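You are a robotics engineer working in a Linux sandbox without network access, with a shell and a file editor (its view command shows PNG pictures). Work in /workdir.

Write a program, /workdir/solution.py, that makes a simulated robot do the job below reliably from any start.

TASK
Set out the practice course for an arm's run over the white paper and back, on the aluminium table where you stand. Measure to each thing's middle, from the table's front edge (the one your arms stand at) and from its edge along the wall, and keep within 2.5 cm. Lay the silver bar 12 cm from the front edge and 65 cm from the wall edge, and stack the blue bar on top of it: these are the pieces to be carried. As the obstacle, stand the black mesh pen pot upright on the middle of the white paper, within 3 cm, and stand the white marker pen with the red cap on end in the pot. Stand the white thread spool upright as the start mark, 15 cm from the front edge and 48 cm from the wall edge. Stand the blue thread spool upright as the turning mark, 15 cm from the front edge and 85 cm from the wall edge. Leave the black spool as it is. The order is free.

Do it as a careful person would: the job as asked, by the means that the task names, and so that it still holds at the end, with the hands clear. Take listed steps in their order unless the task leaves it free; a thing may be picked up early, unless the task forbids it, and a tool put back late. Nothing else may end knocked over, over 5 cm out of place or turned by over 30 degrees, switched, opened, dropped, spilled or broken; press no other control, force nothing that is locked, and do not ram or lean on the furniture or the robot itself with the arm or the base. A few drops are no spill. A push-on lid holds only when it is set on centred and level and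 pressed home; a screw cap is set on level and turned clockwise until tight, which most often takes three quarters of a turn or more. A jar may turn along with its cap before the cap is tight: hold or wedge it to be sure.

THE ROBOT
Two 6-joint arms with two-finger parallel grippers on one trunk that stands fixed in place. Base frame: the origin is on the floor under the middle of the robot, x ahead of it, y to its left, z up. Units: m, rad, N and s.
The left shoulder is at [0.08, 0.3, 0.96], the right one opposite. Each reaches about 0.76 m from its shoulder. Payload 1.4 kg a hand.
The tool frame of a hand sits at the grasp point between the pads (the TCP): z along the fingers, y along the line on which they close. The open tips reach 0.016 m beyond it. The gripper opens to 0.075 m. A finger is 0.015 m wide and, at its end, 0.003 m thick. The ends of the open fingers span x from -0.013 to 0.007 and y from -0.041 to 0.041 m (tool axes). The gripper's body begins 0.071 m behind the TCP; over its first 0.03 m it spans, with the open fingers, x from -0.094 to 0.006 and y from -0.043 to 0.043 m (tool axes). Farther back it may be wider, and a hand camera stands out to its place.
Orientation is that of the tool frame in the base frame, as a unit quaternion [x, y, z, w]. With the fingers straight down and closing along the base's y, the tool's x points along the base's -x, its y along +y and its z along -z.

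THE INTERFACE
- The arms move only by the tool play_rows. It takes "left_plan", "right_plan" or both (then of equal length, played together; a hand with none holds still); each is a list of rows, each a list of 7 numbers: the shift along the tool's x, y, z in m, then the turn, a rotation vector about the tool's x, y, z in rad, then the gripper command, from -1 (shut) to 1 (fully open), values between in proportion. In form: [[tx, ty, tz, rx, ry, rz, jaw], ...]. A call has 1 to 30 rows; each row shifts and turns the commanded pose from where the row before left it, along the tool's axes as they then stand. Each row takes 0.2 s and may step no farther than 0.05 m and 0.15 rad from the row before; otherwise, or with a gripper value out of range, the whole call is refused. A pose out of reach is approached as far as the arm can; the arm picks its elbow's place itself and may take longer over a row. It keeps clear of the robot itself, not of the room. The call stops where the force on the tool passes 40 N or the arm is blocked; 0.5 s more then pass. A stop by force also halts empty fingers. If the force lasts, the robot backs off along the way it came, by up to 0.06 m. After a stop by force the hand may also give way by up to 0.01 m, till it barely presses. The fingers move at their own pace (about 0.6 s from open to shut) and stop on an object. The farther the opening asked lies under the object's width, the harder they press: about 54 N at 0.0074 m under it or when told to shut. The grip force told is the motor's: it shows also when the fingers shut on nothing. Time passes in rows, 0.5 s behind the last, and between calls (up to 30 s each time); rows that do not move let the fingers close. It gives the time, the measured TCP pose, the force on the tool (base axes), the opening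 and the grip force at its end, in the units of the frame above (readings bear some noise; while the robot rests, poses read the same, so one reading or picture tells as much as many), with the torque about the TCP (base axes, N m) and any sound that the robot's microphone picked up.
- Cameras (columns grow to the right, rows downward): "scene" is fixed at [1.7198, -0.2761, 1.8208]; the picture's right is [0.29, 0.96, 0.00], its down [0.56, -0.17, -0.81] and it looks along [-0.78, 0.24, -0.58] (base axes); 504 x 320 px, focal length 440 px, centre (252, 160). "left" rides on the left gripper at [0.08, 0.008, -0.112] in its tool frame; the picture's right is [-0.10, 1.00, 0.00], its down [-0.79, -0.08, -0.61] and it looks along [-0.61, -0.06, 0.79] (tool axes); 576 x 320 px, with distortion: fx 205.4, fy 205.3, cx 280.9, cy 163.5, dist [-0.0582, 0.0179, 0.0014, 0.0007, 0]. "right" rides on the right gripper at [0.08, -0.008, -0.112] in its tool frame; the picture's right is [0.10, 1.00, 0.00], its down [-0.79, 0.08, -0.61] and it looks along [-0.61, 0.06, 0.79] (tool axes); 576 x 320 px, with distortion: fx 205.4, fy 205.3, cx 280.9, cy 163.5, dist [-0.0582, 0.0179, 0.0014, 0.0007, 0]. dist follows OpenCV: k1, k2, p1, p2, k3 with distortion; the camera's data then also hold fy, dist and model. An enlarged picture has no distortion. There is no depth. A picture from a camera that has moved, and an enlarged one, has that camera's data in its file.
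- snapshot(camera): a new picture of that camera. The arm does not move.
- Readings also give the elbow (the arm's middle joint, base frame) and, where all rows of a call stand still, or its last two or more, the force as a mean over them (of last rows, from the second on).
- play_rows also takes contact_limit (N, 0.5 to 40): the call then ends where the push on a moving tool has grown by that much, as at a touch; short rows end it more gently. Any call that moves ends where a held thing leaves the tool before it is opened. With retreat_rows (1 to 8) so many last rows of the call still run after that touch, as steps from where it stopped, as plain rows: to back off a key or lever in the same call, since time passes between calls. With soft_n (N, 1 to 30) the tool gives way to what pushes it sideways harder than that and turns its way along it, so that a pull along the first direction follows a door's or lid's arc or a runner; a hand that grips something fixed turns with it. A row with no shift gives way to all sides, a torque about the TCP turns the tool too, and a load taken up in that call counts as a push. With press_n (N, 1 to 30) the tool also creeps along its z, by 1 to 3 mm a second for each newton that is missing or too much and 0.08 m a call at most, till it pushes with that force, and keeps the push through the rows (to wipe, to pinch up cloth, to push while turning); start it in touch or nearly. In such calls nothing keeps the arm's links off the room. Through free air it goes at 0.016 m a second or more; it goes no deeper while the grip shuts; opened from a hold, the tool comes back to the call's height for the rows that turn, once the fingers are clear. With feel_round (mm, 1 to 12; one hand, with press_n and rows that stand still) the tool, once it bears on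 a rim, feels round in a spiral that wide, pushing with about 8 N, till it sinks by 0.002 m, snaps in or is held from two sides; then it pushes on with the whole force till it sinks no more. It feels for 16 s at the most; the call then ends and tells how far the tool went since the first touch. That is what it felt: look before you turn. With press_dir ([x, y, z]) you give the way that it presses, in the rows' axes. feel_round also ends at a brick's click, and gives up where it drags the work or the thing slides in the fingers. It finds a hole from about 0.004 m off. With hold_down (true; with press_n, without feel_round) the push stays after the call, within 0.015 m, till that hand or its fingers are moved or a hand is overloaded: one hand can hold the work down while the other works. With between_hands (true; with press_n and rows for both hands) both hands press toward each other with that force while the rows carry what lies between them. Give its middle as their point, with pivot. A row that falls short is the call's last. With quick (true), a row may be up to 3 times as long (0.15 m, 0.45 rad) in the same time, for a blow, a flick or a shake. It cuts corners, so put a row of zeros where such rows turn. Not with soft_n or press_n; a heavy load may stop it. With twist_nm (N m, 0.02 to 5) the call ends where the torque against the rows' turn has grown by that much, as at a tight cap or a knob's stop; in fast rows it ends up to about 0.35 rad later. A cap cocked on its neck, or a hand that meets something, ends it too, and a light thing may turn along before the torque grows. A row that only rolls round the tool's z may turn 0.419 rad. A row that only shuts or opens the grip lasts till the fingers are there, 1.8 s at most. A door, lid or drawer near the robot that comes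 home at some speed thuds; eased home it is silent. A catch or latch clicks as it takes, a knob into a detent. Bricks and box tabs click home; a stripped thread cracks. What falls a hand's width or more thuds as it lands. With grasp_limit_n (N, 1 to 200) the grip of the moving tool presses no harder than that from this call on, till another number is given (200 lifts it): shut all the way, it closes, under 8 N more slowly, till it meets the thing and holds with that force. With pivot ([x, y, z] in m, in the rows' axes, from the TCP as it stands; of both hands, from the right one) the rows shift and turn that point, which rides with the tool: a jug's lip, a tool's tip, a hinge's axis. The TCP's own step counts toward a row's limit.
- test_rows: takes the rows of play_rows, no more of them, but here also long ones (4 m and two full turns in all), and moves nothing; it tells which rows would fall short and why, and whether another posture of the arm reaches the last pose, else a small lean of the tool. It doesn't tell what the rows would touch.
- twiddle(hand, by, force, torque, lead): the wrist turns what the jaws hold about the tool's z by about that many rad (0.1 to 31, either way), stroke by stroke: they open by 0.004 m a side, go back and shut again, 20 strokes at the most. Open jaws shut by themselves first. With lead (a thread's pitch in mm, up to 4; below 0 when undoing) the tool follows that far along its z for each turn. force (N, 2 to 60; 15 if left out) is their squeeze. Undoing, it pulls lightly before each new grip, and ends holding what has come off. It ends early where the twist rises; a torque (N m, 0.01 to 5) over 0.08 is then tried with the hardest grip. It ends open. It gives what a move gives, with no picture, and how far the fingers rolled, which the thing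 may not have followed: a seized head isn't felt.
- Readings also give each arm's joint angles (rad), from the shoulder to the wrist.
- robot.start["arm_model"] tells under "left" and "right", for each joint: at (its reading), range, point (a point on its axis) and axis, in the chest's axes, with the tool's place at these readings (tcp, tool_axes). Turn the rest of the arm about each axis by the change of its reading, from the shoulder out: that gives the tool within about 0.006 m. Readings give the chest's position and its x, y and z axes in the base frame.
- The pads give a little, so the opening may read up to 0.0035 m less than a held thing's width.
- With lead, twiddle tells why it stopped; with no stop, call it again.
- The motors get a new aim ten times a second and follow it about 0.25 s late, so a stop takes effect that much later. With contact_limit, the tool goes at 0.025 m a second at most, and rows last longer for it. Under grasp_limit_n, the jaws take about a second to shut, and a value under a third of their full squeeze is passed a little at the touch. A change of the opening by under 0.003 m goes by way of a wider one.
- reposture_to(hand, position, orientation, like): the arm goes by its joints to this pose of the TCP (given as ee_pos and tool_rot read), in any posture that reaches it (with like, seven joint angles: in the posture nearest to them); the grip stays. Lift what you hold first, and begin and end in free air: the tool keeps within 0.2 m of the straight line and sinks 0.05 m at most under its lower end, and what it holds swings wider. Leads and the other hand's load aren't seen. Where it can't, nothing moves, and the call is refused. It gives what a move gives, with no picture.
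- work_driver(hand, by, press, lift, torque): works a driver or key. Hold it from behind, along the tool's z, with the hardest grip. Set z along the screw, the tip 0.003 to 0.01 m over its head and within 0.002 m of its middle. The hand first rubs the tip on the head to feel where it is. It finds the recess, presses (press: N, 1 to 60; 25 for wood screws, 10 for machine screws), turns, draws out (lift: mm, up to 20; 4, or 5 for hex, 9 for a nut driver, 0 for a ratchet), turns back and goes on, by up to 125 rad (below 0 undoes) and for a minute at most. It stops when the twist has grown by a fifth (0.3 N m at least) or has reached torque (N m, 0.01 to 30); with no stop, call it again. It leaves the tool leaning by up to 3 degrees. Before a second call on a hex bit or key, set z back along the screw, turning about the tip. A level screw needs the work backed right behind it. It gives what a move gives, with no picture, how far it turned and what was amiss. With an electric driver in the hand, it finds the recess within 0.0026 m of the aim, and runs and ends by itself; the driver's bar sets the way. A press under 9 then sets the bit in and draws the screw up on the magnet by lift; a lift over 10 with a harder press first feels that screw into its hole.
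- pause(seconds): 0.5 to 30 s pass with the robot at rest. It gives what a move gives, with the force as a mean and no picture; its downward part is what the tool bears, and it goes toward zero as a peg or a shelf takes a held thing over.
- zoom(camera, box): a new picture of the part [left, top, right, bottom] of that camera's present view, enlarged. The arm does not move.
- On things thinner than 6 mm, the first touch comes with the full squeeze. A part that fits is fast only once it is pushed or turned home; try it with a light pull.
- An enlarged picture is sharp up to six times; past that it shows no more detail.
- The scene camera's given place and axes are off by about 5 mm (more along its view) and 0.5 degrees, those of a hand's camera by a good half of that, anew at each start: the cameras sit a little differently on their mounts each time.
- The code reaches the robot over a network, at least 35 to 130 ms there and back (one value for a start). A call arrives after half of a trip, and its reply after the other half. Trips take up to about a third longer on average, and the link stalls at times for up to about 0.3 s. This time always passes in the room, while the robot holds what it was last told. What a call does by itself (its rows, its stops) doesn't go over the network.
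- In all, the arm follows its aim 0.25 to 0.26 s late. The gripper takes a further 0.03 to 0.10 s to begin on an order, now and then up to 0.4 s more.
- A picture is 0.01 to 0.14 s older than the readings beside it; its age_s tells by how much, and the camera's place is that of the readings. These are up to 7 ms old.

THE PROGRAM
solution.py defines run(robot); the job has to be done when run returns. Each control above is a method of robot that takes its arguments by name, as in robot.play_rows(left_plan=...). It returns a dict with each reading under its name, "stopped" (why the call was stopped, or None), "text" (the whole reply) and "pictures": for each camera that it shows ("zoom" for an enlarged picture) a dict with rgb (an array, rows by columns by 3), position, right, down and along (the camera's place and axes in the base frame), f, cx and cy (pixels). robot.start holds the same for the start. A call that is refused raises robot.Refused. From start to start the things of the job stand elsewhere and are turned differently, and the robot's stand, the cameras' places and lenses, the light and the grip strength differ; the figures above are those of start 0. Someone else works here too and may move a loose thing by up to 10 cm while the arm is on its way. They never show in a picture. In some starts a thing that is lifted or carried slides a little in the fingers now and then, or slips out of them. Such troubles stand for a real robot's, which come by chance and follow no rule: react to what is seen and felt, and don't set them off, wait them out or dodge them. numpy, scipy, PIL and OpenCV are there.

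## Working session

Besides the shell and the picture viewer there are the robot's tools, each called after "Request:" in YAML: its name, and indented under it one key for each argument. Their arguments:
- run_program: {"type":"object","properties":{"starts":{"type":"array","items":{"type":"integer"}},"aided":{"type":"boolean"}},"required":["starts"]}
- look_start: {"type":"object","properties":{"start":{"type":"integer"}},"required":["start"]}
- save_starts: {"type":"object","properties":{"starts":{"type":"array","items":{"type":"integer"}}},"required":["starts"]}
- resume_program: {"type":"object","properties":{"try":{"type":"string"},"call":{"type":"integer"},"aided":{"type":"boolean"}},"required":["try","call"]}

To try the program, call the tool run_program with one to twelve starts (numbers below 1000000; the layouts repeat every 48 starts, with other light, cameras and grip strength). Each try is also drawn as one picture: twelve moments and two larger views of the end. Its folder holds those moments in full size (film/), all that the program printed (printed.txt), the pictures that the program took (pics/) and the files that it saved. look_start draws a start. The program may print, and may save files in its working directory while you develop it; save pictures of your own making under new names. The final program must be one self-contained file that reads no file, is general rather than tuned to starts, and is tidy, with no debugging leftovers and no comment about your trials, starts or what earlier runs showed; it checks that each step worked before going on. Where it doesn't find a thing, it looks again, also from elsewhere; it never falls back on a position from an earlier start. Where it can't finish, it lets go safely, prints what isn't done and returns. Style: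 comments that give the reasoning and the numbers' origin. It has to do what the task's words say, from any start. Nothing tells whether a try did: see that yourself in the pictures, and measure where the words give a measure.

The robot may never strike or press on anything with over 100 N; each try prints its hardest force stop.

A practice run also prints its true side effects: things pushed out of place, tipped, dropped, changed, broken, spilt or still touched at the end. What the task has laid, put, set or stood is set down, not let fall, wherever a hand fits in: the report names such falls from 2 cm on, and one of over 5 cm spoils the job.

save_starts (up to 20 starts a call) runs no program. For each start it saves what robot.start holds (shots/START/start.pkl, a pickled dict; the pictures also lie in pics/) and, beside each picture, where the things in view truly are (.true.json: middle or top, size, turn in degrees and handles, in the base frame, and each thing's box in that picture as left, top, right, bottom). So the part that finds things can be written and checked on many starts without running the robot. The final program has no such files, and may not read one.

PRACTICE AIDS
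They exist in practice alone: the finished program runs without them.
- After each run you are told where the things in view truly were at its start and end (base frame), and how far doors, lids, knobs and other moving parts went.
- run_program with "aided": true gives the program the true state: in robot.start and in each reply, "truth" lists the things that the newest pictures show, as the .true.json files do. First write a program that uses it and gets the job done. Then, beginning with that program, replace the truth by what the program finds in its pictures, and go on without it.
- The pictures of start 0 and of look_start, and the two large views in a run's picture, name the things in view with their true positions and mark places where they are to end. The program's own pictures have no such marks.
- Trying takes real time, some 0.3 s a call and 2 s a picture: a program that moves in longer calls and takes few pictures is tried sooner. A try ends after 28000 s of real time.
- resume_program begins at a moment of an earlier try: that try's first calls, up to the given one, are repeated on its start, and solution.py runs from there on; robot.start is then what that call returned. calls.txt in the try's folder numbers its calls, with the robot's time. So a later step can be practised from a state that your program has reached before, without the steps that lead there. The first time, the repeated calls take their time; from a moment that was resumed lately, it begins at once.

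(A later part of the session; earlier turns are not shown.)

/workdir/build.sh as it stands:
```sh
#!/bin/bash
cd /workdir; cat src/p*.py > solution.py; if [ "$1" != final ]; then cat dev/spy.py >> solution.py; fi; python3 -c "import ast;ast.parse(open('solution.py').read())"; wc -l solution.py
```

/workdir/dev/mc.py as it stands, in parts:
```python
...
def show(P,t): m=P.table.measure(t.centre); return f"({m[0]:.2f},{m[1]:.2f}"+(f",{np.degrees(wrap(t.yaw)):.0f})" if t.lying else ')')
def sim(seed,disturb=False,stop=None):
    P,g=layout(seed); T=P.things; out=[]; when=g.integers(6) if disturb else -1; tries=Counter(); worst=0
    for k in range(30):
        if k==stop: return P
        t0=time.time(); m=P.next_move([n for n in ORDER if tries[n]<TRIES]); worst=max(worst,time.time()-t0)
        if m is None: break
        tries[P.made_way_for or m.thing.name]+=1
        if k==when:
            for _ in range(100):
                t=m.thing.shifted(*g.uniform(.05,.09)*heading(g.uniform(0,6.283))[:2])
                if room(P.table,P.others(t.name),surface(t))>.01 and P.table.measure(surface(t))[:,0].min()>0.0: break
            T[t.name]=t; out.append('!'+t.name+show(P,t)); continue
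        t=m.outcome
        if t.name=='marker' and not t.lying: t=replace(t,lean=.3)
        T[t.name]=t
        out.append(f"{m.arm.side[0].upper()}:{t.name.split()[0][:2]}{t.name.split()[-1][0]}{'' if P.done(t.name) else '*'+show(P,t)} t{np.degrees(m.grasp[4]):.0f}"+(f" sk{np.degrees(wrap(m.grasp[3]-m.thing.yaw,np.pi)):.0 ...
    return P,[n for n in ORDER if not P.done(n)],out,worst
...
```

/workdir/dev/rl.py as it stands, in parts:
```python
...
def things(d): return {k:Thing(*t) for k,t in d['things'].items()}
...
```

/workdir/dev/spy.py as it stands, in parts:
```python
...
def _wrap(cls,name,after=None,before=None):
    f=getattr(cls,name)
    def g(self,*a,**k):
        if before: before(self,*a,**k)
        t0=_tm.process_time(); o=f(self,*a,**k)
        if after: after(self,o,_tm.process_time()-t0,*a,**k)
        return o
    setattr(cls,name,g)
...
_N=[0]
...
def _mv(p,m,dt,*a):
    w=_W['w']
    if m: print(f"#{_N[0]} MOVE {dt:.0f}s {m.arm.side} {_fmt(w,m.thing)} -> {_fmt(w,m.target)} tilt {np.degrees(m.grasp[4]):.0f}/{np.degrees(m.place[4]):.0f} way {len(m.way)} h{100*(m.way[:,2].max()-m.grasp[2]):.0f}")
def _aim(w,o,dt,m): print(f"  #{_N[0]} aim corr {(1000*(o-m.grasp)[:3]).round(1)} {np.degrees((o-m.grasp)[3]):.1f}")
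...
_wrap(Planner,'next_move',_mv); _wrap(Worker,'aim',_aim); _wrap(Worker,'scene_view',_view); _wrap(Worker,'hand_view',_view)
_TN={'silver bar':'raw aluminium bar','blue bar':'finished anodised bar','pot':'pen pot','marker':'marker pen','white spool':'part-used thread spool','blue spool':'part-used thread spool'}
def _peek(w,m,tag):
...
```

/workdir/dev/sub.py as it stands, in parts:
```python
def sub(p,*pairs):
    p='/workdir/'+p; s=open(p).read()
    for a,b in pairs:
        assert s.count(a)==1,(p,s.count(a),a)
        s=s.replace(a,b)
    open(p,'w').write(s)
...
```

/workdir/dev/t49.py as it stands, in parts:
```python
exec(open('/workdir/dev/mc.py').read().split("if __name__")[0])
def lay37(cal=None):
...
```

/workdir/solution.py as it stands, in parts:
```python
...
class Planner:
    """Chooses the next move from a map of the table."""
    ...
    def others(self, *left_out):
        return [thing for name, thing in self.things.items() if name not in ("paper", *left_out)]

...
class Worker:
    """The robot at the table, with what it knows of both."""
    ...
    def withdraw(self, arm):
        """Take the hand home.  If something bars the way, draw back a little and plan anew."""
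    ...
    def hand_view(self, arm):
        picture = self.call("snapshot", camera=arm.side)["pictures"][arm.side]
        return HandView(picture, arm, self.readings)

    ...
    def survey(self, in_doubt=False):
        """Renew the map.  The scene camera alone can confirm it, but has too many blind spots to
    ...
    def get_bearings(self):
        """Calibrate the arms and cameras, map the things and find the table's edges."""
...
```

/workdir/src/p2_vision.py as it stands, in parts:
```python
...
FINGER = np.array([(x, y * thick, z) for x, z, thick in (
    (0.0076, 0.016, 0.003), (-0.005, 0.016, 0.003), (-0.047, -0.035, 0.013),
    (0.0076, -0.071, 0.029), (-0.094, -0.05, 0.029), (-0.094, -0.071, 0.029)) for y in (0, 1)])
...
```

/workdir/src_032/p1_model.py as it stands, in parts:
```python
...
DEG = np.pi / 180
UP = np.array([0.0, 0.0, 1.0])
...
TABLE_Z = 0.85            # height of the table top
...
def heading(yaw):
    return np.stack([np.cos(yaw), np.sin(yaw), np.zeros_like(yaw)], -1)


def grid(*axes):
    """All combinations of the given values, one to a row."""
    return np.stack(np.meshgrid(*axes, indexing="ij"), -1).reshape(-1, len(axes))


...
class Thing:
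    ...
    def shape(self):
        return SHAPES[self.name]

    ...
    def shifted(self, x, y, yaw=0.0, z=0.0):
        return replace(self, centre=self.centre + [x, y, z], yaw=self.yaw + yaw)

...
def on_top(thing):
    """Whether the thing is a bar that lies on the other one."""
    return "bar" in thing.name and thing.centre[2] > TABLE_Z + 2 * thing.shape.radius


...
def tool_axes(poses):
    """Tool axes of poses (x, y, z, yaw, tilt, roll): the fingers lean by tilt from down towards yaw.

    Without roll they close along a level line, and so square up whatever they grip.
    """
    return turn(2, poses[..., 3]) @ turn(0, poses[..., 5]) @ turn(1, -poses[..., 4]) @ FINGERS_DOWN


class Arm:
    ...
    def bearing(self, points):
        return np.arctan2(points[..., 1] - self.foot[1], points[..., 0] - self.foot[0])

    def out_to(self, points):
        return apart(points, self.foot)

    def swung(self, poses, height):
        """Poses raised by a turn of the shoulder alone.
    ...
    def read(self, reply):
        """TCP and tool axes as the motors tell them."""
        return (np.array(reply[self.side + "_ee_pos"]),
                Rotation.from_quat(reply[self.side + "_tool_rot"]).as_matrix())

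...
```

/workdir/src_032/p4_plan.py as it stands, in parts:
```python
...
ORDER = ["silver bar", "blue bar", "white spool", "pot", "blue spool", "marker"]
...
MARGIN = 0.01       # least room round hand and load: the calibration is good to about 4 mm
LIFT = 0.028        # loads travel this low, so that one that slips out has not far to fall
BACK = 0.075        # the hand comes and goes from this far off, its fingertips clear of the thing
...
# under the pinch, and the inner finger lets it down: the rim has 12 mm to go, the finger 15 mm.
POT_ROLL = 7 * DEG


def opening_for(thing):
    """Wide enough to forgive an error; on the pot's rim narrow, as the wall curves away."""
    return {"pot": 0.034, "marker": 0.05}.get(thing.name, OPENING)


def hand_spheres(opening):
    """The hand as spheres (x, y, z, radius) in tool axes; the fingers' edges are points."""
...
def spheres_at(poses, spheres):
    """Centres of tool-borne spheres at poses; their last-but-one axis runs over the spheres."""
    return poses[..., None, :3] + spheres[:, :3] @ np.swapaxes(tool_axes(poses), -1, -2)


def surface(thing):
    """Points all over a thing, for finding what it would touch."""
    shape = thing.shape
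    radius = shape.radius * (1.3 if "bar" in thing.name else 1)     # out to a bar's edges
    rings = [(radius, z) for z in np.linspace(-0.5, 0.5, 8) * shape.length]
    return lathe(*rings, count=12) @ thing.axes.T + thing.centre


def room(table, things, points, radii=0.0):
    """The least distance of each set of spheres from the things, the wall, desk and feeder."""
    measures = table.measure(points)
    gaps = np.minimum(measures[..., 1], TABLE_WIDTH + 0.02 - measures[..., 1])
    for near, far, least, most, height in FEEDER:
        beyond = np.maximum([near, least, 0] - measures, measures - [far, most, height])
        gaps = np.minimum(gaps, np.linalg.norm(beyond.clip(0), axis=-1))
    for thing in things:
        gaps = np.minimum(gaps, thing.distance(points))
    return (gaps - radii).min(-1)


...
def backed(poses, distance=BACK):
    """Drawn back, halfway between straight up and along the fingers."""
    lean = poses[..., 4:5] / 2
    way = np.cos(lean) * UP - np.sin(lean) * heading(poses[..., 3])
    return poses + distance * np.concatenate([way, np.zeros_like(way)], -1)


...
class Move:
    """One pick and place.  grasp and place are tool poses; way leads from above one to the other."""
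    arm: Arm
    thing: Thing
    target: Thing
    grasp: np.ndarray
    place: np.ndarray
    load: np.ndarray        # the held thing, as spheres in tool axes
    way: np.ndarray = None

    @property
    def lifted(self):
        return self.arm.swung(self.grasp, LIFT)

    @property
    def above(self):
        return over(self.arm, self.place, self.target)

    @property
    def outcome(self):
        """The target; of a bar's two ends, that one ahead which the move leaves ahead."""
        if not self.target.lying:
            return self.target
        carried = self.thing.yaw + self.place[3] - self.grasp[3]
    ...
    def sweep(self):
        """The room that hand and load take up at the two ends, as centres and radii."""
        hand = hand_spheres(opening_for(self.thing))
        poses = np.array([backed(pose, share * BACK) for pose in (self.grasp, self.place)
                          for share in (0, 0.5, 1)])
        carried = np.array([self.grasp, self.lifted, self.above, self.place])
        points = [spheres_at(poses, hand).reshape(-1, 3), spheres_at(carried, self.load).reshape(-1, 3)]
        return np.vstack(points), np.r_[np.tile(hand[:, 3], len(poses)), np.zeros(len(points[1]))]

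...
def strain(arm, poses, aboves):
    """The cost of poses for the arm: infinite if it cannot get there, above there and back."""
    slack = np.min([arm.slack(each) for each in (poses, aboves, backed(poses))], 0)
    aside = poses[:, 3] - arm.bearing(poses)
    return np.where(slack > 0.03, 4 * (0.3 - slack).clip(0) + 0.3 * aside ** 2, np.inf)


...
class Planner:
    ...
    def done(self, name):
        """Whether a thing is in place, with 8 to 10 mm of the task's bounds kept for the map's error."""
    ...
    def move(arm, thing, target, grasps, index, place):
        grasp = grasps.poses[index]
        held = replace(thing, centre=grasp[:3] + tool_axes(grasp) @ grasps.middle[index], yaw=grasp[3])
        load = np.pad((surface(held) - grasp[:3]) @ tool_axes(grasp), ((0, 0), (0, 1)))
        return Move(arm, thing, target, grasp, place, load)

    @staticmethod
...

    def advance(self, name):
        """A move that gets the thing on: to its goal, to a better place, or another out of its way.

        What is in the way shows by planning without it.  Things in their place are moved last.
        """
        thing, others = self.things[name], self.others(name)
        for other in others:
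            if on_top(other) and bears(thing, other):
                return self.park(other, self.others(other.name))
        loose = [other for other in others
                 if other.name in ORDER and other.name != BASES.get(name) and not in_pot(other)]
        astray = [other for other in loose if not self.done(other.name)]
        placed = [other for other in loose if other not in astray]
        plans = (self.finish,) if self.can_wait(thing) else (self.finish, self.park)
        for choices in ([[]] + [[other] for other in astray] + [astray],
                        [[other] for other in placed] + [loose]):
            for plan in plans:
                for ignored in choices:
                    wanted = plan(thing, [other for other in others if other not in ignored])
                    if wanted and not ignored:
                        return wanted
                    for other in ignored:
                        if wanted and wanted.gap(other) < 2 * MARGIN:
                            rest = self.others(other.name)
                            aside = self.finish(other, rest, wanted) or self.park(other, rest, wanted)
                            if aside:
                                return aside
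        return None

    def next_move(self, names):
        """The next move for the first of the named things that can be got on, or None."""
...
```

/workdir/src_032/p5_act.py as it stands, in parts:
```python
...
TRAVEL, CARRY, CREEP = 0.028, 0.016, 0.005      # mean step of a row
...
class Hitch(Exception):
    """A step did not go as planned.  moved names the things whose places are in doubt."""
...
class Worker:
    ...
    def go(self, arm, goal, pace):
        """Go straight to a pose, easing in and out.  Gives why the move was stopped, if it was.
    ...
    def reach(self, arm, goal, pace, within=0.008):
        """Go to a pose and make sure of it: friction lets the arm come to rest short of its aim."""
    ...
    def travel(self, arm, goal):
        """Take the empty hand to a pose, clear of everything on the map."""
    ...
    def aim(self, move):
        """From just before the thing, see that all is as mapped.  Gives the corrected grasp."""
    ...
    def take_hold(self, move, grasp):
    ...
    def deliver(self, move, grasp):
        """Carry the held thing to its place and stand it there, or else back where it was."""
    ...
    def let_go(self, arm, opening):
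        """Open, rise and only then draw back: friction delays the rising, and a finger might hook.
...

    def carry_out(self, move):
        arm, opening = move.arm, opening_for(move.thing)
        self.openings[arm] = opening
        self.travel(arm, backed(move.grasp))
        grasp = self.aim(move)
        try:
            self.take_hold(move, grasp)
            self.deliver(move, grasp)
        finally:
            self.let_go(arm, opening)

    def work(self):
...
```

```bash
cd /workdir; cat dev/sub.py; python3 - <<'E'
import sys; sys.path.insert(0,'dev')
from sub import *
sub('src/p4_plan.py',
('''POT_ROLL = 7 * DEG
''','''POT_ROLL = 7 * DEG
DRAG = 0.045        # a bar is dragged this far at a time: the paper, if under it, may come along
TIPS_TOGETHER = 0.004   # the opening for dragging
'''),
('''    """One pick and place.  grasp and place are tool poses; way leads from above one to the other."""
''','''    """One pick and place, or a drag.  way leads from above the tool pose grasp to above place."""
'''),
('''    way: np.ndarray = None

''','''    way: np.ndarray = None
    drags: bool = False

    @property
    def opening(self):
        return TIPS_TOGETHER if self.drags else opening_for(self.thing)

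'''),
("        hand = hand_spheres(opening_for(self.thing))\n","        hand = hand_spheres(self.opening)\n"),
('''    def advance(self, name):
''','''    def drag(self, bar, others):
        """A move that slides a bar nearer, with the fingertips pressed on its top.

        This takes less room than a grip, and reaches about 20 mm farther.
        """
        if "bar" not in bar.name or on_top(bar):
            return None
        hand, shares, best, least = hand_spheres(TIPS_TOGETHER), np.linspace(0, 1, 4), None, np.inf
        along, aside, tilt = grid(np.arange(-0.04, 0.05, 0.01), np.arange(-40, 41, 10) * DEG,
                                  np.arange(30, 66, 5) * DEG).T
        touch = bar.centre + np.outer(along, heading(bar.yaw)) + bar.shape.radius * UP
        for arm in self.arms:
            poses = np.c_[touch, arm.bearing(touch) + aside, tilt, np.zeros_like(tilt)]
            poses[:, :3] -= tool_axes(poses) @ FINGER[0]    # the tip's lower edge does the touching
            for shift in -DRAG * heading(arm.bearing(bar.centre) + np.arange(-60, 61, 20) * DEG):
                passed = room(self.table, others, surface(bar) + np.outer(shares, shift)[:, None])
                if passed.min() < min(passed[0] - 0.001, MARGIN):
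                    continue
                step = np.r_[shift, 0, 0, 0]
                points = spheres_at(np.array([backed(poses + share * step, back) for share in shares
                                              for back in (0, BACK / 2, BACK)]), hand)
                gap = np.minimum(room(self.table, others, points, hand[:, 3]),
                                 (points[..., 2] - hand[:, 3]).min(-1) - TABLE_Z).min(0)
                cost = (np.where(gap > MARGIN, 100 * (0.025 - gap).clip(0), np.inf) + 25 * abs(along)
                        + 20 * max(0.06 - passed[-1], 0) + 20 * arm.out_to(bar.centre + shift)
                        + sum(strain(arm, end, arm.swung(end, LIFT)) for end in (poses, poses + step)))
                if cost.min() < least:
                    least, pose = cost.min(), poses[cost.argmin()]
                    best = Move(arm, bar, bar.shifted(*shift[:2]), pose, pose + step,
                                borne(bar, pose), drags=True)
        return best

    def advance(self, name):
'''),
("(self.finish, self.park)\n","(self.finish, self.park, self.drag)\n"),
('''        load = np.pad((surface(held) - grasp[:3]) @ tool_axes(grasp), ((0, 0), (0, 1)))
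        return Move(arm, thing, target, grasp, place, load)
''','''        return Move(arm, thing, target, grasp, place, borne(held, grasp))
'''),
('''def room(table, things, points, radii=0.0):
''','''def borne(thing, pose):
    """A thing's surface as spheres in the axes of the tool that holds it."""
    return np.pad((surface(thing) - pose[:3]) @ tool_axes(pose), ((0, 0), (0, 1)))


def room(table, things, points, radii=0.0):
'''))
sub('src/p5_act.py',
('''    def carry_out(self, move):
        arm, opening = move.arm, opening_for(move.thing)
        self.openings[arm] = opening
        self.travel(arm, backed(move.grasp))
        grasp = self.aim(move)
        try:
            self.take_hold(move, grasp)
            self.deliver(move, grasp)
        finally:
            self.let_go(arm, opening)
''','''    def drag(self, move, touch):
        """Press on the bar and draw it along.  Aimed 25 mm too low, the soft arm presses with a few N."""
        arm = move.arm
        self.reach(arm, arm.swung(touch, LIFT / 2), CARRY, within=0.003)
        stopped = (self.go(arm, arm.swung(touch, -0.025), CREEP)
                   or self.go(arm, self.pose(arm) + move.place - move.grasp, CREEP))
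        if stopped:
            raise Hitch(f"the {arm.side} arm was stopped: {stopped}")
        self.things[move.thing.name] = move.outcome

    def carry_out(self, move):
        arm = move.arm
        self.openings[arm] = move.opening
        self.travel(arm, backed(move.grasp))
        grasp = self.aim(move)
        try:
            if move.drags:
                self.drag(move, grasp)
            else:
                self.take_hold(move, grasp)
                self.deliver(move, grasp)
        finally:
            self.let_go(arm, move.opening)
'''))
E
sed -i 's/out.append(f"{m.arm.side\[0\].upper()}:/out.append(f"{chr(126) if m.drags else str()}{m.arm.side[0].upper()}:/' dev/mc.py
sed -i 's/h{100\*(m.way\[:,2\].max()-m.grasp\[2\]):.0f}")/h{100*(m.way[:,2].max()-m.grasp[2]):.0f}" if not m.drags else f"#{_N[0]} MOVE {dt:.0f}s {m.arm.side} {_fmt(w,m.thing)} -> {_fmt(w,m.target)} DRAG {m.grasp}")/' dev/spy.py
cat > dev/t51.py <<'E'
exec(open('/workdir/dev/t49.py').read().split("if __name__")[0])
for cal in (None,0,1,2,3):
    P=lay37(cal); out=[]
    for k in range(12):
        t0=time.time(); m=P.next_move(ORDER)
        if m is None: break
        t=m.outcome
        if t.name=='marker' and not t.lying: t=replace(t,lean=.3)
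        P.things[t.name]=t
        out.append(f"{'~' if m.drags else ''}{t.name}{show(P,t)} {time.time()-t0:.0f}s"+(f" {m.grasp[:3]} {np.degrees(m.grasp[3:5]).round()}" if t.name=='blue bar' else ''))
    print(cal,[n for n in ORDER if not P.done(n)],' | '.join(out))
E
python3 dev/t51.py; L=1 D=1 python3 dev/mc.py 1032 1253 1266 | cut -c1-400
```

```text
def sub(p,*pairs):
    p='/workdir/'+p; s=open(p).read()
    for a,b in pairs:
        assert s.count(a)==1,(p,s.count(a),a)
        s=s.replace(a,b)
    open(p,'w').write(s)
def cut(p,a,b,new):
    p='/workdir/'+p; s=open(p).read(); i=s.index(a); j=s.index(b,i) if b else len(s); open(p,'w').write(s[:i]+new+s[j:])
1032 FAIL 4 33s [0.312 0.644] silver bar(0.43,0.61,2) blue bar(0.30,0.38,-168) pot(0.33,0.98) marker(0.12,0.33,22) :: L:mam*(0.12,0.33,22) t5 | !silver bar(0.43,0.61,2) | L:whs t40 | R:bls t15
1253 ok 10 5s [0.312 0.744]  :: L:mam*(0.15,0.36,0) t15 sk45 | L:sib t50 | ~L:blb*(0.30,0.39,-61) t40 sk71 | L:blb*(0.15,0.48,0) t50 sk15 | L:blb t15 | !white spool(0.15,0.87) | L:whs t35 | R:pop t68 | R:bls t15 | L:mam t15
1266 ok 10 5s [0.362 0.744]  :: L:mam*(0.09,0.36,45) t0 sk-30 | L:sib t53 | !blue bar(0.36,0.47,78) | ~L:blb*(0.32,0.47,78) t50 sk-80 | L:blb*(0.09,0.54,0) t50 sk-45 | L:blb t20 | L:whs t35 | R:pop t72 | R:bls t20 | L:mam t10Traceback (most recent call last):
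  File "/workdir/dev/t51.py", line 1, in <module>
    exec(open('/workdir/dev/t49.py').read().split("if __name__")[0])
    ~~~~^^^^^^^^^^^^^^^^^^^^^^^^^^^^^^^^^^^^^^^^^^^^^^^^^^^^^^^^^^^^
  File "<string>", line 1
    exec(open('/workdir/dev/mc.py').read().split("
                                                 ^
SyntaxError: unterminated string literal (detected at line 1)
```

```bash
cd /workdir; sed -i '1s/.*/exec(open("\/workdir\/dev\/t49.py").read().split("\\nif __name__")[0])/' dev/t51.py; python3 dev/t51.py
```

```text
None [] ~blue bar(0.31,0.38,122) 5s [0.693 0.395 0.891] [19. 50.] | blue bar(0.09,0.54,-180) 1s [0.67  0.363 0.871] [-13.  40.] | blue bar(0.12,0.66,-180) 0s [0.452 0.204 0.872] [ 0. 20.] | white spool(0.15,0.48) 1s | pot(0.35,0.64) 1s | blue spool(0.15,0.85) 0s | marker(0.35,0.64) 1s
0 [] ~blue bar(0.31,0.38,122) 4s [0.693 0.395 0.891] [19. 50.] | blue bar(0.09,0.54,-180) 1s [0.67  0.363 0.871] [-13.  40.] | blue bar(0.12,0.66,-180) 0s [0.452 0.204 0.872] [ 0. 20.] | white spool(0.15,0.48) 1s | pot(0.35,0.64) 1s | blue spool(0.15,0.85) 0s | marker(0.35,0.64) 1s
1 [] ~blue bar(0.31,0.38,122) 4s [0.694 0.395 0.892] [19. 45.] | blue bar(0.09,0.54,-180) 1s [0.67  0.363 0.871] [-13.  40.] | blue bar(0.12,0.66,-180) 0s [0.452 0.204 0.872] [ 0. 20.] | white spool(0.15,0.48) 1s | pot(0.35,0.64) 1s | blue spool(0.15,0.85) 0s | marker(0.35,0.64) 1s
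2 [] ~blue bar(0.31,0.38,122) 4s [0.694 0.395 0.892] [19. 45.] | blue bar(0.09,0.54,-180) 1s [0.67  0.363 0.871] [-13.  40.] | blue bar(0.12,0.66,-180) 0s [0.452 0.204 0.872] [ 0. 25.] | white spool(0.15,0.48) 1s | pot(0.36,0.64) 1s | blue spool(0.15,0.85) 0s | marker(0.36,0.64) 0s
3 [] ~blue bar(0.31,0.38,122) 4s [0.694 0.395 0.892] [19. 45.] | blue bar(0.09,0.54,-180) 1s [0.67  0.363 0.871] [-13.  40.] | blue bar(0.12,0.66,-180) 0s [0.452 0.204 0.872] [ 0. 20.] | white spool(0.15,0.48) 1s | pot(0.36,0.64) 1s | blue spool(0.15,0.85) 0s | marker(0.36,0.64) 0s
```

```bash
cd /workdir; cat >> dev/spy.py <<'E'
def _dpeek(w,m,tag):
    if 'truth' not in w.readings: return
    w.hand_view(m.arm); p=w.pose(m.arm); tip=p[:3]+tool_axes(p)@FINGER[0]
    for t in w.readings['truth']:
        if t['name']==_TN[m.thing.name]: print(f"  #{_N[0]} DPEEK {tag} bar {np.array(t['centre'])} yaw {t.get('yaw')} tilt {t.get('tilt')} tip {tip}")
_wrap(Worker,'drag',lambda w,o,dt,m,g:_dpeek(w,m,'after'),lambda w,m,g:_dpeek(w,m,'before'))
E
cat > dev/exp_drag.py <<'E'

def _work(self):
    self.get_bearings()
    self.planner = Planner(self.arms, self.table, self.things)
    for k in range(2):
        move=self.planner.drag(self.things['blue bar'],self.planner.others('blue bar'))
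        if not move: print('no drag'); return
        _mv(None,move,0)
        try: self.carry_out(move)
        except Hitch as h: print('hitch',h)
        self.withdraw(move.arm); self.survey()
Worker.work=_work
E
./build.sh; cat dev/exp_drag.py >> solution.py
```

```text
1949 solution.py
```

Request:
run_program:
  starts: [85,133,181,528,529,530]
  aided: true

```text
start 85: the program ran to its end; ended at 196 s after 143 calls; force stops 0; side effects: none; picture: runs/035_start85/film.png
truly, at the start (base frame, m): raw aluminium bar middle [0.726, 0.11, 0.863], turned -87.0 degrees; aluminium table top top [0.871, 0.146, 0.85], turned -90.0 degrees; finished anodised bar middle [0.7, 0.397, 0.862], turned 32.0 degrees; pen pot middle [0.642, -0.247, 0.899], turned -95.0 degrees; sheet of paper middle [0.718, 0.102, 0.85]; marker pen middle [0.552, 0.175, 0.859], turned -129.0 degrees; part-used thread spool middle [0.472, -0.027, 0.895], turned 90.0 degrees; part-used thread spool middle [0.514, -0.235, 0.895], turned -11.0 degrees; computer plug middle [0.43, -0.55, 0.838], turned -90.0 degrees; thread spool middle [0.647, 0.495, 0.895], turned -90.0 degrees; power lead middle [0.636, -0.551, 0.836]; keyboard lead middle [0.674, -0.603, 0.82]
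truly, at the end (base frame, m): raw aluminium bar middle [0.726, 0.11, 0.863], turned -87.0 degrees; aluminium table top top [0.871, 0.146, 0.85], turned -90.0 degrees; finished anodised bar middle [0.6, 0.342, 0.862], turned 8.0 degrees; pen pot middle [0.642, -0.247, 0.899], turned -95.0 degrees; sheet of paper middle [0.718, 0.102, 0.85]; marker pen middle [0.552, 0.175, 0.859], turned -129.0 degrees; part-used thread spool middle [0.472, -0.027, 0.895], turned 90.0 degrees; part-used thread spool middle [0.514, -0.235, 0.895], turned -11.0 degrees; computer plug middle [0.43, -0.55, 0.838], turned -90.0 degrees
truly, parts that move: main switch turns from 0 (shut) to 90 (open) degrees: 90 at the start, 90 to 90 on the way, 90 at the end; feeder ram slides from 0 (shut) to 124 (open) mm: 0 at the start, 0 to 0 on the way, 0 at the end
Not in place: silver bar, blue bar, white spool, pot, blue spool, marker

start 133: the program ran to its end; ended at 197 s after 122 calls; force stops 0; side effects: none; picture: runs/035_start133/film.png
truly, at the start (base frame, m): raw aluminium bar middle [0.726, 0.11, 0.863], turned -87.0 degrees; aluminium table top top [0.871, 0.146, 0.85], turned -90.0 degrees; finished anodised bar middle [0.7, 0.397, 0.862], turned 32.0 degrees; pen pot middle [0.642, -0.247, 0.899], turned -95.0 degrees; sheet of paper middle [0.718, 0.102, 0.85]; marker pen middle [0.552, 0.175, 0.859], turned -129.0 degrees; part-used thread spool middle [0.472, -0.027, 0.895], turned 90.0 degrees; part-used thread spool middle [0.514, -0.235, 0.895], turned -11.0 degrees; computer plug middle [0.43, -0.55, 0.838], turned -90.0 degrees; thread spool middle [0.647, 0.495, 0.895], turned -90.0 degrees; power lead middle [0.636, -0.551, 0.836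]; keyboard lead middle [0.674, -0.603, 0.82]
truly, at the end (base frame, m): raw aluminium bar middle [0.726, 0.11, 0.863], turned -87.0 degrees; aluminium table top top [0.871, 0.146, 0.85], turned -90.0 degrees; finished anodised bar middle [0.59, 0.382, 0.862], turned 34.0 degrees; pen pot middle [0.642, -0.247, 0.899], turned -95.0 degrees; sheet of paper middle [0.718, 0.102, 0.85]; marker pen middle [0.552, 0.175, 0.859], turned -129.0 degrees; part-used thread spool middle [0.472, -0.027, 0.895], turned 90.0 degrees; part-used thread spool middle [0.514, -0.235, 0.895], turned -11.0 degrees; computer plug middle [0.43, -0.55, 0.838], turned -90.0 degrees
truly, parts that move: main switch turns from 0 (shut) to 90 (open) degrees: 90 at the start, 90 to 90 on the way, 90 at the end; feeder ram slides from 0 (shut) to 124 (open) mm: 0 at the start, 0 to 0 on the way, 0 at the end
Not in place: silver bar, blue bar, white spool, pot, blue spool, marker

start 181: the program ran to its end; ended at 192 s after 139 calls; force stops 0; side effects: none; picture: runs/035_start181/film.png
truly, at the start (base frame, m): raw aluminium bar middle [0.726, 0.11, 0.863], turned -87.0 degrees; aluminium table top top [0.871, 0.146, 0.85], turned -90.0 degrees; finished anodised bar middle [0.7, 0.397, 0.862], turned 32.0 degrees; pen pot middle [0.642, -0.247, 0.899], turned -95.0 degrees; sheet of paper middle [0.718, 0.102, 0.85]; marker pen middle [0.552, 0.175, 0.859], turned -129.0 degrees; part-used thread spool middle [0.472, -0.027, 0.895], turned 90.0 degrees; part-used thread spool middle [0.514, -0.235, 0.895], turned -11.0 degrees; computer plug middle [0.43, -0.55, 0.838], turned -90.0 degrees; thread spool middle [0.647, 0.495, 0.895], turned -90.0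 degrees; power lead middle [0.636, -0.551, 0.836]; keyboard lead middle [0.674, -0.603, 0.82]
truly, at the end (base frame, m): raw aluminium bar middle [0.726, 0.11, 0.863], turned -87.0 degrees; aluminium table top top [0.871, 0.146, 0.85], turned -90.0 degrees; finished anodised bar middle [0.664, 0.371, 0.862], turned 6.0 degrees; pen pot middle [0.642, -0.247, 0.899], turned -95.0 degrees; sheet of paper middle [0.718, 0.102, 0.85]; marker pen middle [0.552, 0.175, 0.859], turned -129.0 degrees; part-used thread spool middle [0.472, -0.027, 0.895], turned 90.0 degrees; part-used thread spool middle [0.514, -0.235, 0.895], turned -11.0 degrees; computer plug middle [0.43, -0.55, 0.838], turned -90.0 degrees
truly, parts that move: main switch turns from 0 (shut) to 90 (open) degrees: 90 at the start, 90 to 90 on the way, 90 at the end; feeder ram slides from 0 (shut) to 124 (open) mm: 0 at the start, 0 to 0 on the way, 0 at the end
Not in place: silver bar, blue bar, white spool, pot, blue spool, marker

start 528: the program ran to its end; ended at 136 s after 110 calls; force stops 0; side effects: none; picture: runs/035_start528/film.png
truly, at the start (base frame, m): raw aluminium bar middle [0.712, 0.091, 0.863], turned -88.0 degrees; aluminium table top top [0.871, 0.146, 0.85], turned -90.0 degrees; finished anodised bar middle [0.688, 0.397, 0.862], turned 64.0 degrees; pen pot middle [0.743, -0.13, 0.899], turned 177.0 degrees; sheet of paper middle [0.718, 0.102, 0.85]; marker pen middle [0.501, 0.274, 0.859], turned -155.0 degrees; part-used thread spool middle [0.464, -0.03, 0.895], turned 70.0 degrees; part-used thread spool middle [0.479, -0.347, 0.895], turned 0.0 degrees; computer plug middle [0.43, -0.55, 0.838], turned -90.0 degrees; thread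 spool middle [0.647, 0.495, 0.895], turned -90.0 degrees; power lead middle [0.636, -0.551, 0.836]
truly, at the end (base frame, m): raw aluminium bar middle [0.712, 0.091, 0.863], turned -88.0 degrees; aluminium table top top [0.871, 0.146, 0.85], turned -90.0 degrees; finished anodised bar middle [0.632, 0.375, 0.862], turned 79.0 degrees; pen pot middle [0.743, -0.13, 0.899], turned 177.0 degrees; sheet of paper middle [0.718, 0.102, 0.85]; marker pen middle [0.501, 0.274, 0.859], turned -155.0 degrees; part-used thread spool middle [0.464, -0.03, 0.895], turned 70.0 degrees; part-used thread spool middle [0.479, -0.347, 0.895], turned 0.0 degrees; computer plug middle [0.43, -0.55, 0.838], turned -90.0 degrees
truly, parts that move: main switch turns from 0 (shut) to 90 (open) degrees: 90 at the start, 90 to 90 on the way, 90 at the end; feeder ram slides from 0 (shut) to 124 (open) mm: 0 at the start, 0 to 0 on the way, 0 at the end
Not in place: silver bar, blue bar, white spool, pot, blue spool, marker

start 529: the program ran to its end; ended at 186 s after 118 calls; force stops 0; side effects: none; picture: runs/035_start529/film.png
truly, at the start (base frame, m): raw aluminium bar middle [0.667, 0.05, 0.863], turned -87.0 degrees; aluminium table top top [0.822, 0.096, 0.85], turned -90.0 degrees; finished anodised bar middle [0.544, 0.287, 0.862], turned 40.0 degrees; pen pot middle [0.598, -0.197, 0.899], turned -89.0 degrees; sheet of paper middle [0.668, 0.052, 0.85]; marker pen middle [0.381, 0.201, 0.859], turned -148.0 degrees; part-used thread spool middle [0.41, -0.114, 0.895], turned 13.0 degrees; part-used thread spool middle [0.468, -0.236, 0.895], turned -15.0 degrees; thread spool middle [0.597, 0.445, 0.895], turned -90.0 degrees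; computer plug middle [0.38, -0.6, 0.838], turned -90.0 degrees; power lead middle [0.586, -0.601, 0.836]
truly, at the end (base frame, m): raw aluminium bar middle [0.667, 0.05, 0.863], turned -87.0 degrees; aluminium table top top [0.822, 0.096, 0.85], turned -90.0 degrees; finished anodised bar middle [0.588, 0.274, 0.862], turned 34.0 degrees; pen pot middle [0.598, -0.197, 0.899], turned -89.0 degrees; sheet of paper middle [0.668, 0.052, 0.85]; marker pen middle [0.381, 0.201, 0.859], turned -148.0 degrees; part-used thread spool middle [0.41, -0.114, 0.895], turned 13.0 degrees; part-used thread spool middle [0.468, -0.236, 0.895], turned -15.0 degrees; computer plug middle [0.38, -0.6, 0.838], turned -90.0 degrees
truly, parts that move: main switch turns from 0 (shut) to 90 (open) degrees: 90 at the start, 90 to 90 on the way, 90 at the end; feeder ram slides from 0 (shut) to 124 (open) mm: 0 at the start, 0 to 0 on the way, 0 at the end
Not in place: silver bar, blue bar, white spool, pot, blue spool, marker

start 530: the program ran to its end; ended at 131 s after 94 calls; force stops 0; side effects: none; picture: runs/035_start530/film.png
truly, at the start (base frame, m): raw aluminium bar middle [0.725, 0.096, 0.863], turned -88.0 degrees; aluminium table top top [0.871, 0.146, 0.85], turned -90.0 degrees; finished anodised bar middle [0.653, 0.359, 0.862], turned -56.0 degrees; pen pot middle [0.611, -0.151, 0.899], turned -7.0 degrees; sheet of paper middle [0.718, 0.102, 0.85]; marker pen middle [0.453, 0.109, 0.859], turned -127.0 degrees; part-used thread spool middle [0.497, -0.02, 0.895], turned 162.0 degrees; part-used thread spool middle [0.575, -0.255, 0.895], turned 141.0 degrees; computer plug middle [0.43, -0.55, 0.838], turned -90.0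 degrees; thread spool middle [0.647, 0.495, 0.895], turned -90.0 degrees; power lead middle [0.636, -0.551, 0.836]; keyboard lead middle [0.674, -0.603, 0.82]
truly, at the end (base frame, m): raw aluminium bar middle [0.725, 0.096, 0.863], turned -88.0 degrees; aluminium table top top [0.871, 0.146, 0.85], turned -90.0 degrees; finished anodised bar middle [0.605, 0.359, 0.862], turned -62.0 degrees; pen pot middle [0.611, -0.151, 0.899], turned -7.0 degrees; sheet of paper middle [0.718, 0.102, 0.85]; marker pen middle [0.453, 0.109, 0.859], turned -127.0 degrees; part-used thread spool middle [0.497, -0.02, 0.895], turned 162.0 degrees; part-used thread spool middle [0.575, -0.255, 0.895], turned 141.0 degrees; computer plug middle [0.43, -0.55, 0.838], turned -90.0 degrees
truly, parts that move: main switch turns from 0 (shut) to 90 (open) degrees: 90 at the start, 90 to 90 on the way, 90 at the end; feeder ram slides from 0 (shut) to 124 (open) mm: 0 at the start, 0 to 0 on the way, 0 at the end
Not in place: silver bar, blue bar, white spool, pot, blue spool, marker
```

```bash
cd /workdir; for s in 85 133 181 528 529 530; do echo "== $s"; awk '/DPEEK before/{p=1} /MOVE|MAP|hitch|no drag/{print substr($0,1,200)} p{print substr($0,1,150)} /DPEEK after/{p=0}' runs/035_start$s/dbg.txt | sed -E 's/paper.*(blue ba\([^)]*\)).*/\1/'; done
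```

```text
== 85
#35 MAP 31s blue ba(0.340,0.337,122)
#35 MOVE 0s left blue ba(0.340,0.337,122) -> blue ba(0.310,0.371,122) DRAG [0.696 0.399 0.892 0.33  0.785 0.   ]
  #48 DPEEK before bar [0.7   0.397 0.862] yaw 32.0 tilt 0 tip [0.674 0.392 0.946]
  #49 l go [0.698 0.397 0.906] y20 t46 r0 err(ahead,side,up)[-4.7 -0.6 -1.6] [-0.5 -0.7 -0. ] F[-6.6 -0.7 -0.3] w3.6 g0  
  #50 l go [0.698 0.397 0.906] y20 t46 r0 err(ahead,side,up)[ 0.9 -0.1  0.1] [-0.1  0.3  0.1] F[-2.5  0.1  0.5] w3.6 g0  
  #51 l go [0.693 0.396 0.867] y20 t43 r0 err(ahead,side,up)[ 2.  -0.3  4.9] [0.2 1.1 0.2] F[ 0.8 -0.6  0.9] w3.6 g0  
  #52 l go [0.666 0.363 0.872] y20 t44 r0 err(ahead,side,up)[ 9.6  3.6 -2.9] [0.5 1.1 0.2] F[7.9 1.5 0.8] w3.3 g0  
  #53 DPEEK after bar [0.63  0.346 0.862] yaw 13.0 tilt 0 tip [0.679 0.372 0.852]
#104 MAP 16s blue ba(0.270,0.389,103)
#104 MOVE 0s left blue ba(0.270,0.389,103) -> blue ba(0.225,0.393,103) DRAG [0.63  0.348 0.893 0.085 0.524 0.   ]
  #117 DPEEK before bar [0.63  0.346 0.862] yaw 13.0 tilt 0 tip [0.613 0.344 0.955]
  #118 l go [0.632 0.348 0.907] y5 t31 r0 err(ahead,side,up)[ 1.4 -1.6  3.3] [-0.3 -0.   0. ] F[4.9 1.2 1.9] w4.9 g0  
  #119 l go [0.632 0.348 0.907] y5 t31 r0 err(ahead,side,up)[ -1.9   0.3 -10.8] [-0.2 -0.9  0. ] F[4.4 0.3 0.1] w4.9 g0  
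  #120 l go [0.632 0.348 0.907] y5 t31 r0 err(ahead,side,up)[ 0.6 -0.2 -3.5] [-0.3 -0.2  0. ] F[-3.8  0.2 -1. ] w4.9 g0  
  #121 l go [0.632 0.348 0.907] y5 t31 r0 err(ahead,side,up)[ 0.4 -0.2 -3.7] [ 0.  -0.2 -0.2] F[ 1.4  0.1 -0.8] w4.9 g0  
  #122 l go [0.627 0.347 0.868] y5 t27 r0 err(ahead,side,up)[ 5.  -0.4 24.8] [ 0.2  2.6 -0. ] F[-2.7 -1.1  3.6] w4.9 g0  
  #123 l go [0.587 0.344 0.892] y5 t30 r-0 err(ahead,side,up)[16.   0.6  0.3] [0.  2.9 0.1] F[6.2 0.8 2.3] w4.9 g0  
  #124 DPEEK after bar [0.609 0.344 0.862] yaw 13.0 tilt 0 tip [0.605 0.346 0.875]
#143 MAP 0s blue ba(0.241,0.396,98)
== 133
#32 MAP 30s blue ba(0.340,0.342,122)
#32 MOVE 0s left blue ba(0.340,0.342,122) -> blue ba(0.310,0.375,122) DRAG [0.698 0.397 0.892 0.327 0.785 0.   ]
  #43 DPEEK before bar [0.7   0.397 0.862] yaw 32.0 tilt 0 tip [0.676 0.389 0.94 ]
  #44 l go [0.699 0.398 0.906] y19 t46 r0 err(ahead,side,up)[-2.6 -2.  -2.7] [-0.2 -0.5  0. ] F[-15.9  -2.8  -2.4] w3.8 g0  
  #45 l go [0.699 0.398 0.906] y19 t46 r0 err(ahead,side,up)[ 1.9 -1.6 -0.3] [-0.   0.3  0.1] F[-11.8  -1.1  -1.8] w3.8 g0  
  #46 l go [0.694 0.397 0.867] y19 t43 r0 err(ahead,side,up)[1.7 2.1 2. ] [0.1 0.5 0.3] F[ 1.5 -0.4  1.6] w3.8 g0  
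  #47 l go [0.665 0.366 0.869] y19 t43 r0 err(ahead,side,up)[ 8.7  5.  -0.5] [0.5 1.2 0. ] F[6.6 1.7 0.9] w3.8 g0  
  #48 DPEEK after bar [0.616 0.39  0.862] yaw 38.0 tilt 0 tip [0.677 0.375 0.851]
#90 MAP 21s blue ba(0.254,0.349,126)
#90 MOVE 0s left blue ba(0.254,0.349,126) -> blue ba(0.210,0.357,126) DRAG [0.616 0.391 0.893 0.162 0.524 0.   ]
  #100 DPEEK before bar [0.614 0.389 0.862] yaw 36.0 tilt 0 tip [0.595 0.387 0.948]
  #101 l go [0.618 0.39  0.907] y10 t31 r0 err(ahead,side,up)[ 3.4 -1.4  3. ] [-0.5  0.4 -0. ] F[7.1 2.3 1.8] w3.9 g0  
  #102 l go [0.618 0.39  0.907] y10 t31 r0 err(ahead,side,up)[ 0.4 -0.9 -4.3] [-0.2 -0.4 -0.2] F[1.1 0.  0.8] w3.9 g0  
  #103 l go [0.618 0.39  0.907] y10 t31 r0 err(ahead,side,up)[ -2.4   0.1 -11.2] [ 0.1 -1.   0.2] F[ 5.9  0.8 -0.5] w3.9 g0  
  #104 l go [0.618 0.39  0.907] y10 t31 r0 err(ahead,side,up)[-1.8  0.4 -5.3] [ 0.1 -0.8  0. ] F[ 0.   0.4 -1.8] w3.9 g0  
  #105 l go [0.613 0.389 0.868] y10 t27 r0 err(ahead,side,up)[ 4.5 -0.  24. ] [0.1 2.8 0.2] F[-4.6 -0.8  1.5] w3.9 g0  
  #106 l go [0.573 0.383 0.892] y10 t30 r0 err(ahead,side,up)[14.7  0.2  0.3] [-0.1  2.5 -0.1] F[6.6 1.8 2.8] w3.5 g0  
  #107 DPEEK after bar [0.593 0.384 0.862] yaw 35.0 tilt 0 tip [0.59  0.386 0.874]
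#122 MAP 0s blue ba(0.231,0.358,124)
== 181
#34 MAP 29s blue ba(0.343,0.340,121)
#34 MOVE 0s left blue ba(0.343,0.340,121) -> blue ba(0.314,0.374,121) DRAG [0.697 0.398 0.891 0.329 0.873 0.   ]
  #49 DPEEK before bar [0.7   0.397 0.862] yaw 32.0 tilt 0 tip [0.672 0.389 0.948]
  #50 l go [0.699 0.396 0.905] y20 t51 r0 err(ahead,side,up)[-3.4 -0.8 13.5] [-0.5  0.9 -0.1] F[-5.6 -1.2 -0.8] w3.9 g0  
  #51 l go [0.699 0.396 0.905] y20 t51 r0 err(ahead,side,up)[2.  0.  0.7] [-0.4  0.4 -0. ] F[-6.4 -0.3 -0.4] w3.9 g0  
  #52 l go [0.694 0.396 0.866] y20 t48 r0 err(ahead,side,up)[ 9.9 -1.5 23.4] [ 0.4  3.4 -0.4] F[-2.3 -0.5  5.2] w3.9 g0  
  #53 l go [0.674 0.364 0.89 ] y20 t51 r-0 err(ahead,side,up)[12.7  3.8 -0.8] [ 1.   2.3 -0.3] F[7.8 1.6 0.9] w4.0 g0  
  #54 DPEEK after bar [0.69  0.389 0.862] yaw 20.0 tilt 0 tip [0.693 0.375 0.873]
#72 MAP 0s blue ba(0.324,0.355,107)
#72 MOVE 0s left blue ba(0.324,0.355,107) -> blue ba(0.294,0.389,107) DRAG [0.68  0.385 0.892 0.136 0.698 0.   ]
  #84 DPEEK before bar [0.683 0.385 0.862] yaw 15.0 tilt 0 tip [0.659 0.382 0.952]
  #85 l go [0.681 0.386 0.906] y6 t41 r0 err(ahead,side,up)[-2.6 -1.1 -5. ] [ 0.1 -1.1  0.1] F[-8.2 -1.5 -1.2] w4.0 g0  
  #86 l go [0.681 0.386 0.906] y6 t41 r0 err(ahead,side,up)[ 2.4 -0.5 -2.1] [-0.1  0.3  0.1] F[ 0.2 -0.5  0.8] w4.0 g0  
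  #87 l go [0.681 0.386 0.906] y6 t41 r0 err(ahead,side,up)[-0.2 -0.6 -8.4] [-0.3 -0.3 -0.2] F[14.   2.7  0.5] w4.0 g0  
  #88 l go [0.681 0.386 0.906] y6 t41 r0 err(ahead,side,up)[ 0.2 -0.5  0.5] [-0.3 -0.1 -0.1] F[-4.7 -1.4 -1.9] w4.0 g0  
  #89 l go [0.676 0.385 0.867] y6 t38 r0 err(ahead,side,up)[ 5.  -0.5 24.3] [-0.1  2.6  0. ] F[-9.1 -0.9  1.3] w4.0 g0  
  #90 l go [0.651 0.352 0.891] y6 t40 r0 err(ahead,side,up)[12.7  8.5 -0.4] [0.5 2.1 1. ] F[7.6 1.7 2.6] w4.0 g0  
  #91 DPEEK after bar [0.669 0.372 0.862] yaw 10.0 tilt 0 tip [0.668 0.362 0.874]
#139 MAP 15s blue ba(0.306,0.368,95)
== 528
#35 MAP 17s blue ba(0.330,0.347,154)
#35 MOVE 0s left blue ba(0.330,0.347,154) -> blue ba(0.290,0.369,154) DRAG [0.682 0.397 0.892 0.155 0.785 0.   ]
  #49 DPEEK before bar [0.688 0.397 0.862] yaw 64.0 tilt 0 tip [0.659 0.393 0.952]
  #50 l go [0.683 0.396 0.906] y9 t46 r0 err(ahead,side,up)[-3.2 -1.3 -5.9] [ 0.1 -0.7 -0.1] F[-12.3  -2.   -1.7] w4.4 g0  
  #51 l go [0.683 0.396 0.906] y9 t46 r0 err(ahead,side,up)[ 2.6 -0.5  0.2] [-0.2  0.4 -0. ] F[-5.3 -0.7  0.5] w4.4 g0  
  #52 l go [0.679 0.395 0.867] y9 t43 r0 err(ahead,side,up)[ 8.6 -0.1 23.3] [-0.5  3.6  0.2] F[-6.8 -1.1  3. ] w4.4 g0  
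  #53 l go [0.648 0.374 0.89 ] y8 t46 r0 err(ahead,side,up)[13.1 12.3 -0. ] [1.3 2.1 1. ] F[10.7  2.9  2.8] w4.3 g0  
  #54 DPEEK after bar [0.682 0.386 0.863] yaw 72.0 tilt 0 tip [0.666 0.39  0.874]
#72 MAP 0s blue ba(0.321,0.366,168)
#72 MOVE 0s left blue ba(0.321,0.366,168) -> blue ba(0.276,0.371,168) DRAG [0.673 0.379 0.892 0.128 0.785 0.   ]
  #85 DPEEK before bar [0.679 0.379 0.862] yaw 79.0 tilt 0 tip [0.65  0.375 0.949]
  #86 l go [0.674 0.378 0.906] y8 t46 r0 err(ahead,side,up)[-3.3  0.3 -5.9] [-0.6 -1.   0. ] F[-5.1  0.   0.3] w3.2 g0  
  #87 l go [0.674 0.378 0.906] y8 t46 r0 err(ahead,side,up)[ 1.9 -1.4 -0.3] [-0.2  0.2 -0.1] F[-9.1 -0.4 -0.8] w3.2 g0  
  #88 l go [0.67  0.377 0.867] y8 t43 r0 err(ahead,side,up)[12.3 -1.3 22.8] [0.  3.9 0.1] F[-9.1  0.1  3.2] w3.2 g0  
  #89 l go [0.637 0.372 0.889] y8 t47 r0 err(ahead,side,up)[10.5  0.9 -1.6] [ 0.   1.8 -0.1] F[7.8 0.9 2.9] w3.2 g0  
  #90 DPEEK after bar [0.643 0.375 0.862] yaw 79.0 tilt 0 tip [0.655 0.375 0.872]
#110 MAP 0s blue ba(0.274,0.370,169)
== 529
#32 MAP 17s blue ba(0.237,0.408,129)
#32 MOVE 0s left blue ba(0.237,0.408,129) -> blue ba(0.192,0.407,129) DRAG [ 0.542  0.289  0.893 -0.022  0.524  0.   ]
  #42 DPEEK before bar [0.544 0.287 0.862] yaw 40.0 tilt 0 tip [0.526 0.289 0.951]
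  #43 l go [0.544 0.287 0.907] y-1 t32 r0 err(ahead,side,up)[-0.9 -2.2  1.3] [-0.8 -0.3 -0.2] F[-2.6  1.5  1.2] w3.2 g0  
  #44 l go [0.538 0.288 0.868] y-1 t27 r0 err(ahead,side,up)[ 0.1 -1.8  0. ] [0.  0.3 0.3] F[-0.4 -0.3  1. ] w3.2 g0  
  #45 l go [0.493 0.287 0.868] y-1 t27 r0 err(ahead,side,up)[15.3  1.2 -0. ] [ 0.1  2.6 -0.1] F[ 8.3 -0.2 -0.6] w3.2 g0  
  #46 DPEEK after bar [0.618 0.276 0.862] yaw 34.0 tilt 0 tip [0.51  0.288 0.85 ]
#89 MAP 11s blue ba(0.311,0.420,124)
#89 MOVE 0s left blue ba(0.311,0.420,124) -> blue ba(0.266,0.418,124) DRAG [ 0.616  0.278  0.893 -0.039  0.524  0.   ]
  #99 DPEEK before bar [0.618 0.276 0.862] yaw 34.0 tilt 0 tip [0.599 0.275 0.952]
  #100 l go [0.618 0.276 0.907] y-3 t31 r0 err(ahead,side,up)[ 0.1  0.2 -0.2] [-0.1  0.   0.3] F[3.8 0.8 2.5] w3.6 g0  
  #101 l go [0.612 0.276 0.868] y-3 t27 r0 err(ahead,side,up)[ 5.9  0.2 23.2] [-0.4  3.3  0.1] F[-6.3 -0.1  6.4] w3.6 g0  
  #102 l go [0.573 0.278 0.891] y-3 t31 r0 err(ahead,side,up)[25.8  0.6  0.3] [-0.   4.7 -0. ] F[ 6.3 -0.2  5. ] w3.4 g0  
  #103 DPEEK after bar [0.604 0.276 0.862] yaw 34.0 tilt 0 tip [0.602 0.277 0.874]
#118 MAP 0s blue ba(0.281,0.421,123)
== 530
#32 MAP 17s blue ba(0.295,0.389,34)
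#32 MOVE 0s left blue ba(0.295,0.389,34) -> blue ba(0.251,0.393,34) DRAG [0.647 0.361 0.892 0.103 0.698 0.   ]
  #43 DPEEK before bar [0.653 0.359 0.862] yaw -56.0 tilt 0 tip [0.627 0.358 0.948]
  #44 l go [0.649 0.358 0.906] y5 t41 r0 err(ahead,side,up)[-0.4 -0.8  1.2] [-0.1 -0.   0.1] F[0.7 0.9 2. ] w3.8 g0  
  #45 l go [0.644 0.358 0.867] y5 t37 r0 err(ahead,side,up)[ 8.3 -0.8 22.3] [-0.1  3.5  0.1] F[-0.7 -0.2  6.3] w3.8 g0  
  #46 l go [0.608 0.353 0.889] y5 t41 r0 err(ahead,side,up)[17.3  0.3 -0.6] [-0.1  3.   0. ] F[7.  1.1 3.7] w3.7 g0  
  #47 DPEEK after bar [0.634 0.357 0.862] yaw -57.0 tilt 0 tip [0.631 0.355 0.872]
#62 MAP 0s blue ba(0.271,0.390,30)
#62 MOVE 0s left blue ba(0.271,0.390,30) -> blue ba(0.226,0.394,30) DRAG [0.625 0.36  0.892 0.106 0.611 0.   ]
  #72 DPEEK before bar [0.629 0.359 0.862] yaw -59.0 tilt 0 tip [0.604 0.357 0.95 ]
  #73 l go [0.626 0.359 0.906] y7 t36 r0 err(ahead,side,up)[ 1.  -1.9 -3.3] [-0.7  0.2 -0.1] F[6.4 0.3 1.2] w3.9 g0  
  #74 l go [0.626 0.359 0.906] y7 t36 r0 err(ahead,side,up)[-0.8 -1.1 -4.6] [-0.  -0.3  0.2] F[-11.1  -0.6  -1.5] w3.9 g0  
  #75 l go [0.626 0.359 0.906] y7 t36 r0 err(ahead,side,up)[1.  0.5 2.9] [0.1 0.1 0.1] F[3.3 0.9 1.1] w3.9 g0  
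  #76 l go [0.626 0.359 0.906] y7 t36 r0 err(ahead,side,up)[ 1.3 -0.   2.4] [-0.   0.1  0.2] F[-0.2 -0.4  0.5] w3.9 g0  
  #77 l go [0.621 0.358 0.867] y7 t32 r0 err(ahead,side,up)[ 7.1 -0.  22.7] [0.1 3.  0.1] F[2.  0.2 6.2] w3.9 g0  
  #78 l go [0.584 0.354 0.89 ] y7 t35 r0 err(ahead,side,up)[15.2 -1.1 -3. ] [-0.3  2.5 -0.6] F[ 7.4 -0.3  2.7] w3.8 g0  
  #79 DPEEK after bar [0.614 0.359 0.862] yaw -60.0 tilt 0 tip [0.603 0.355 0.87 ]
#94 MAP 0s blue ba(0.246,0.390,27)
```

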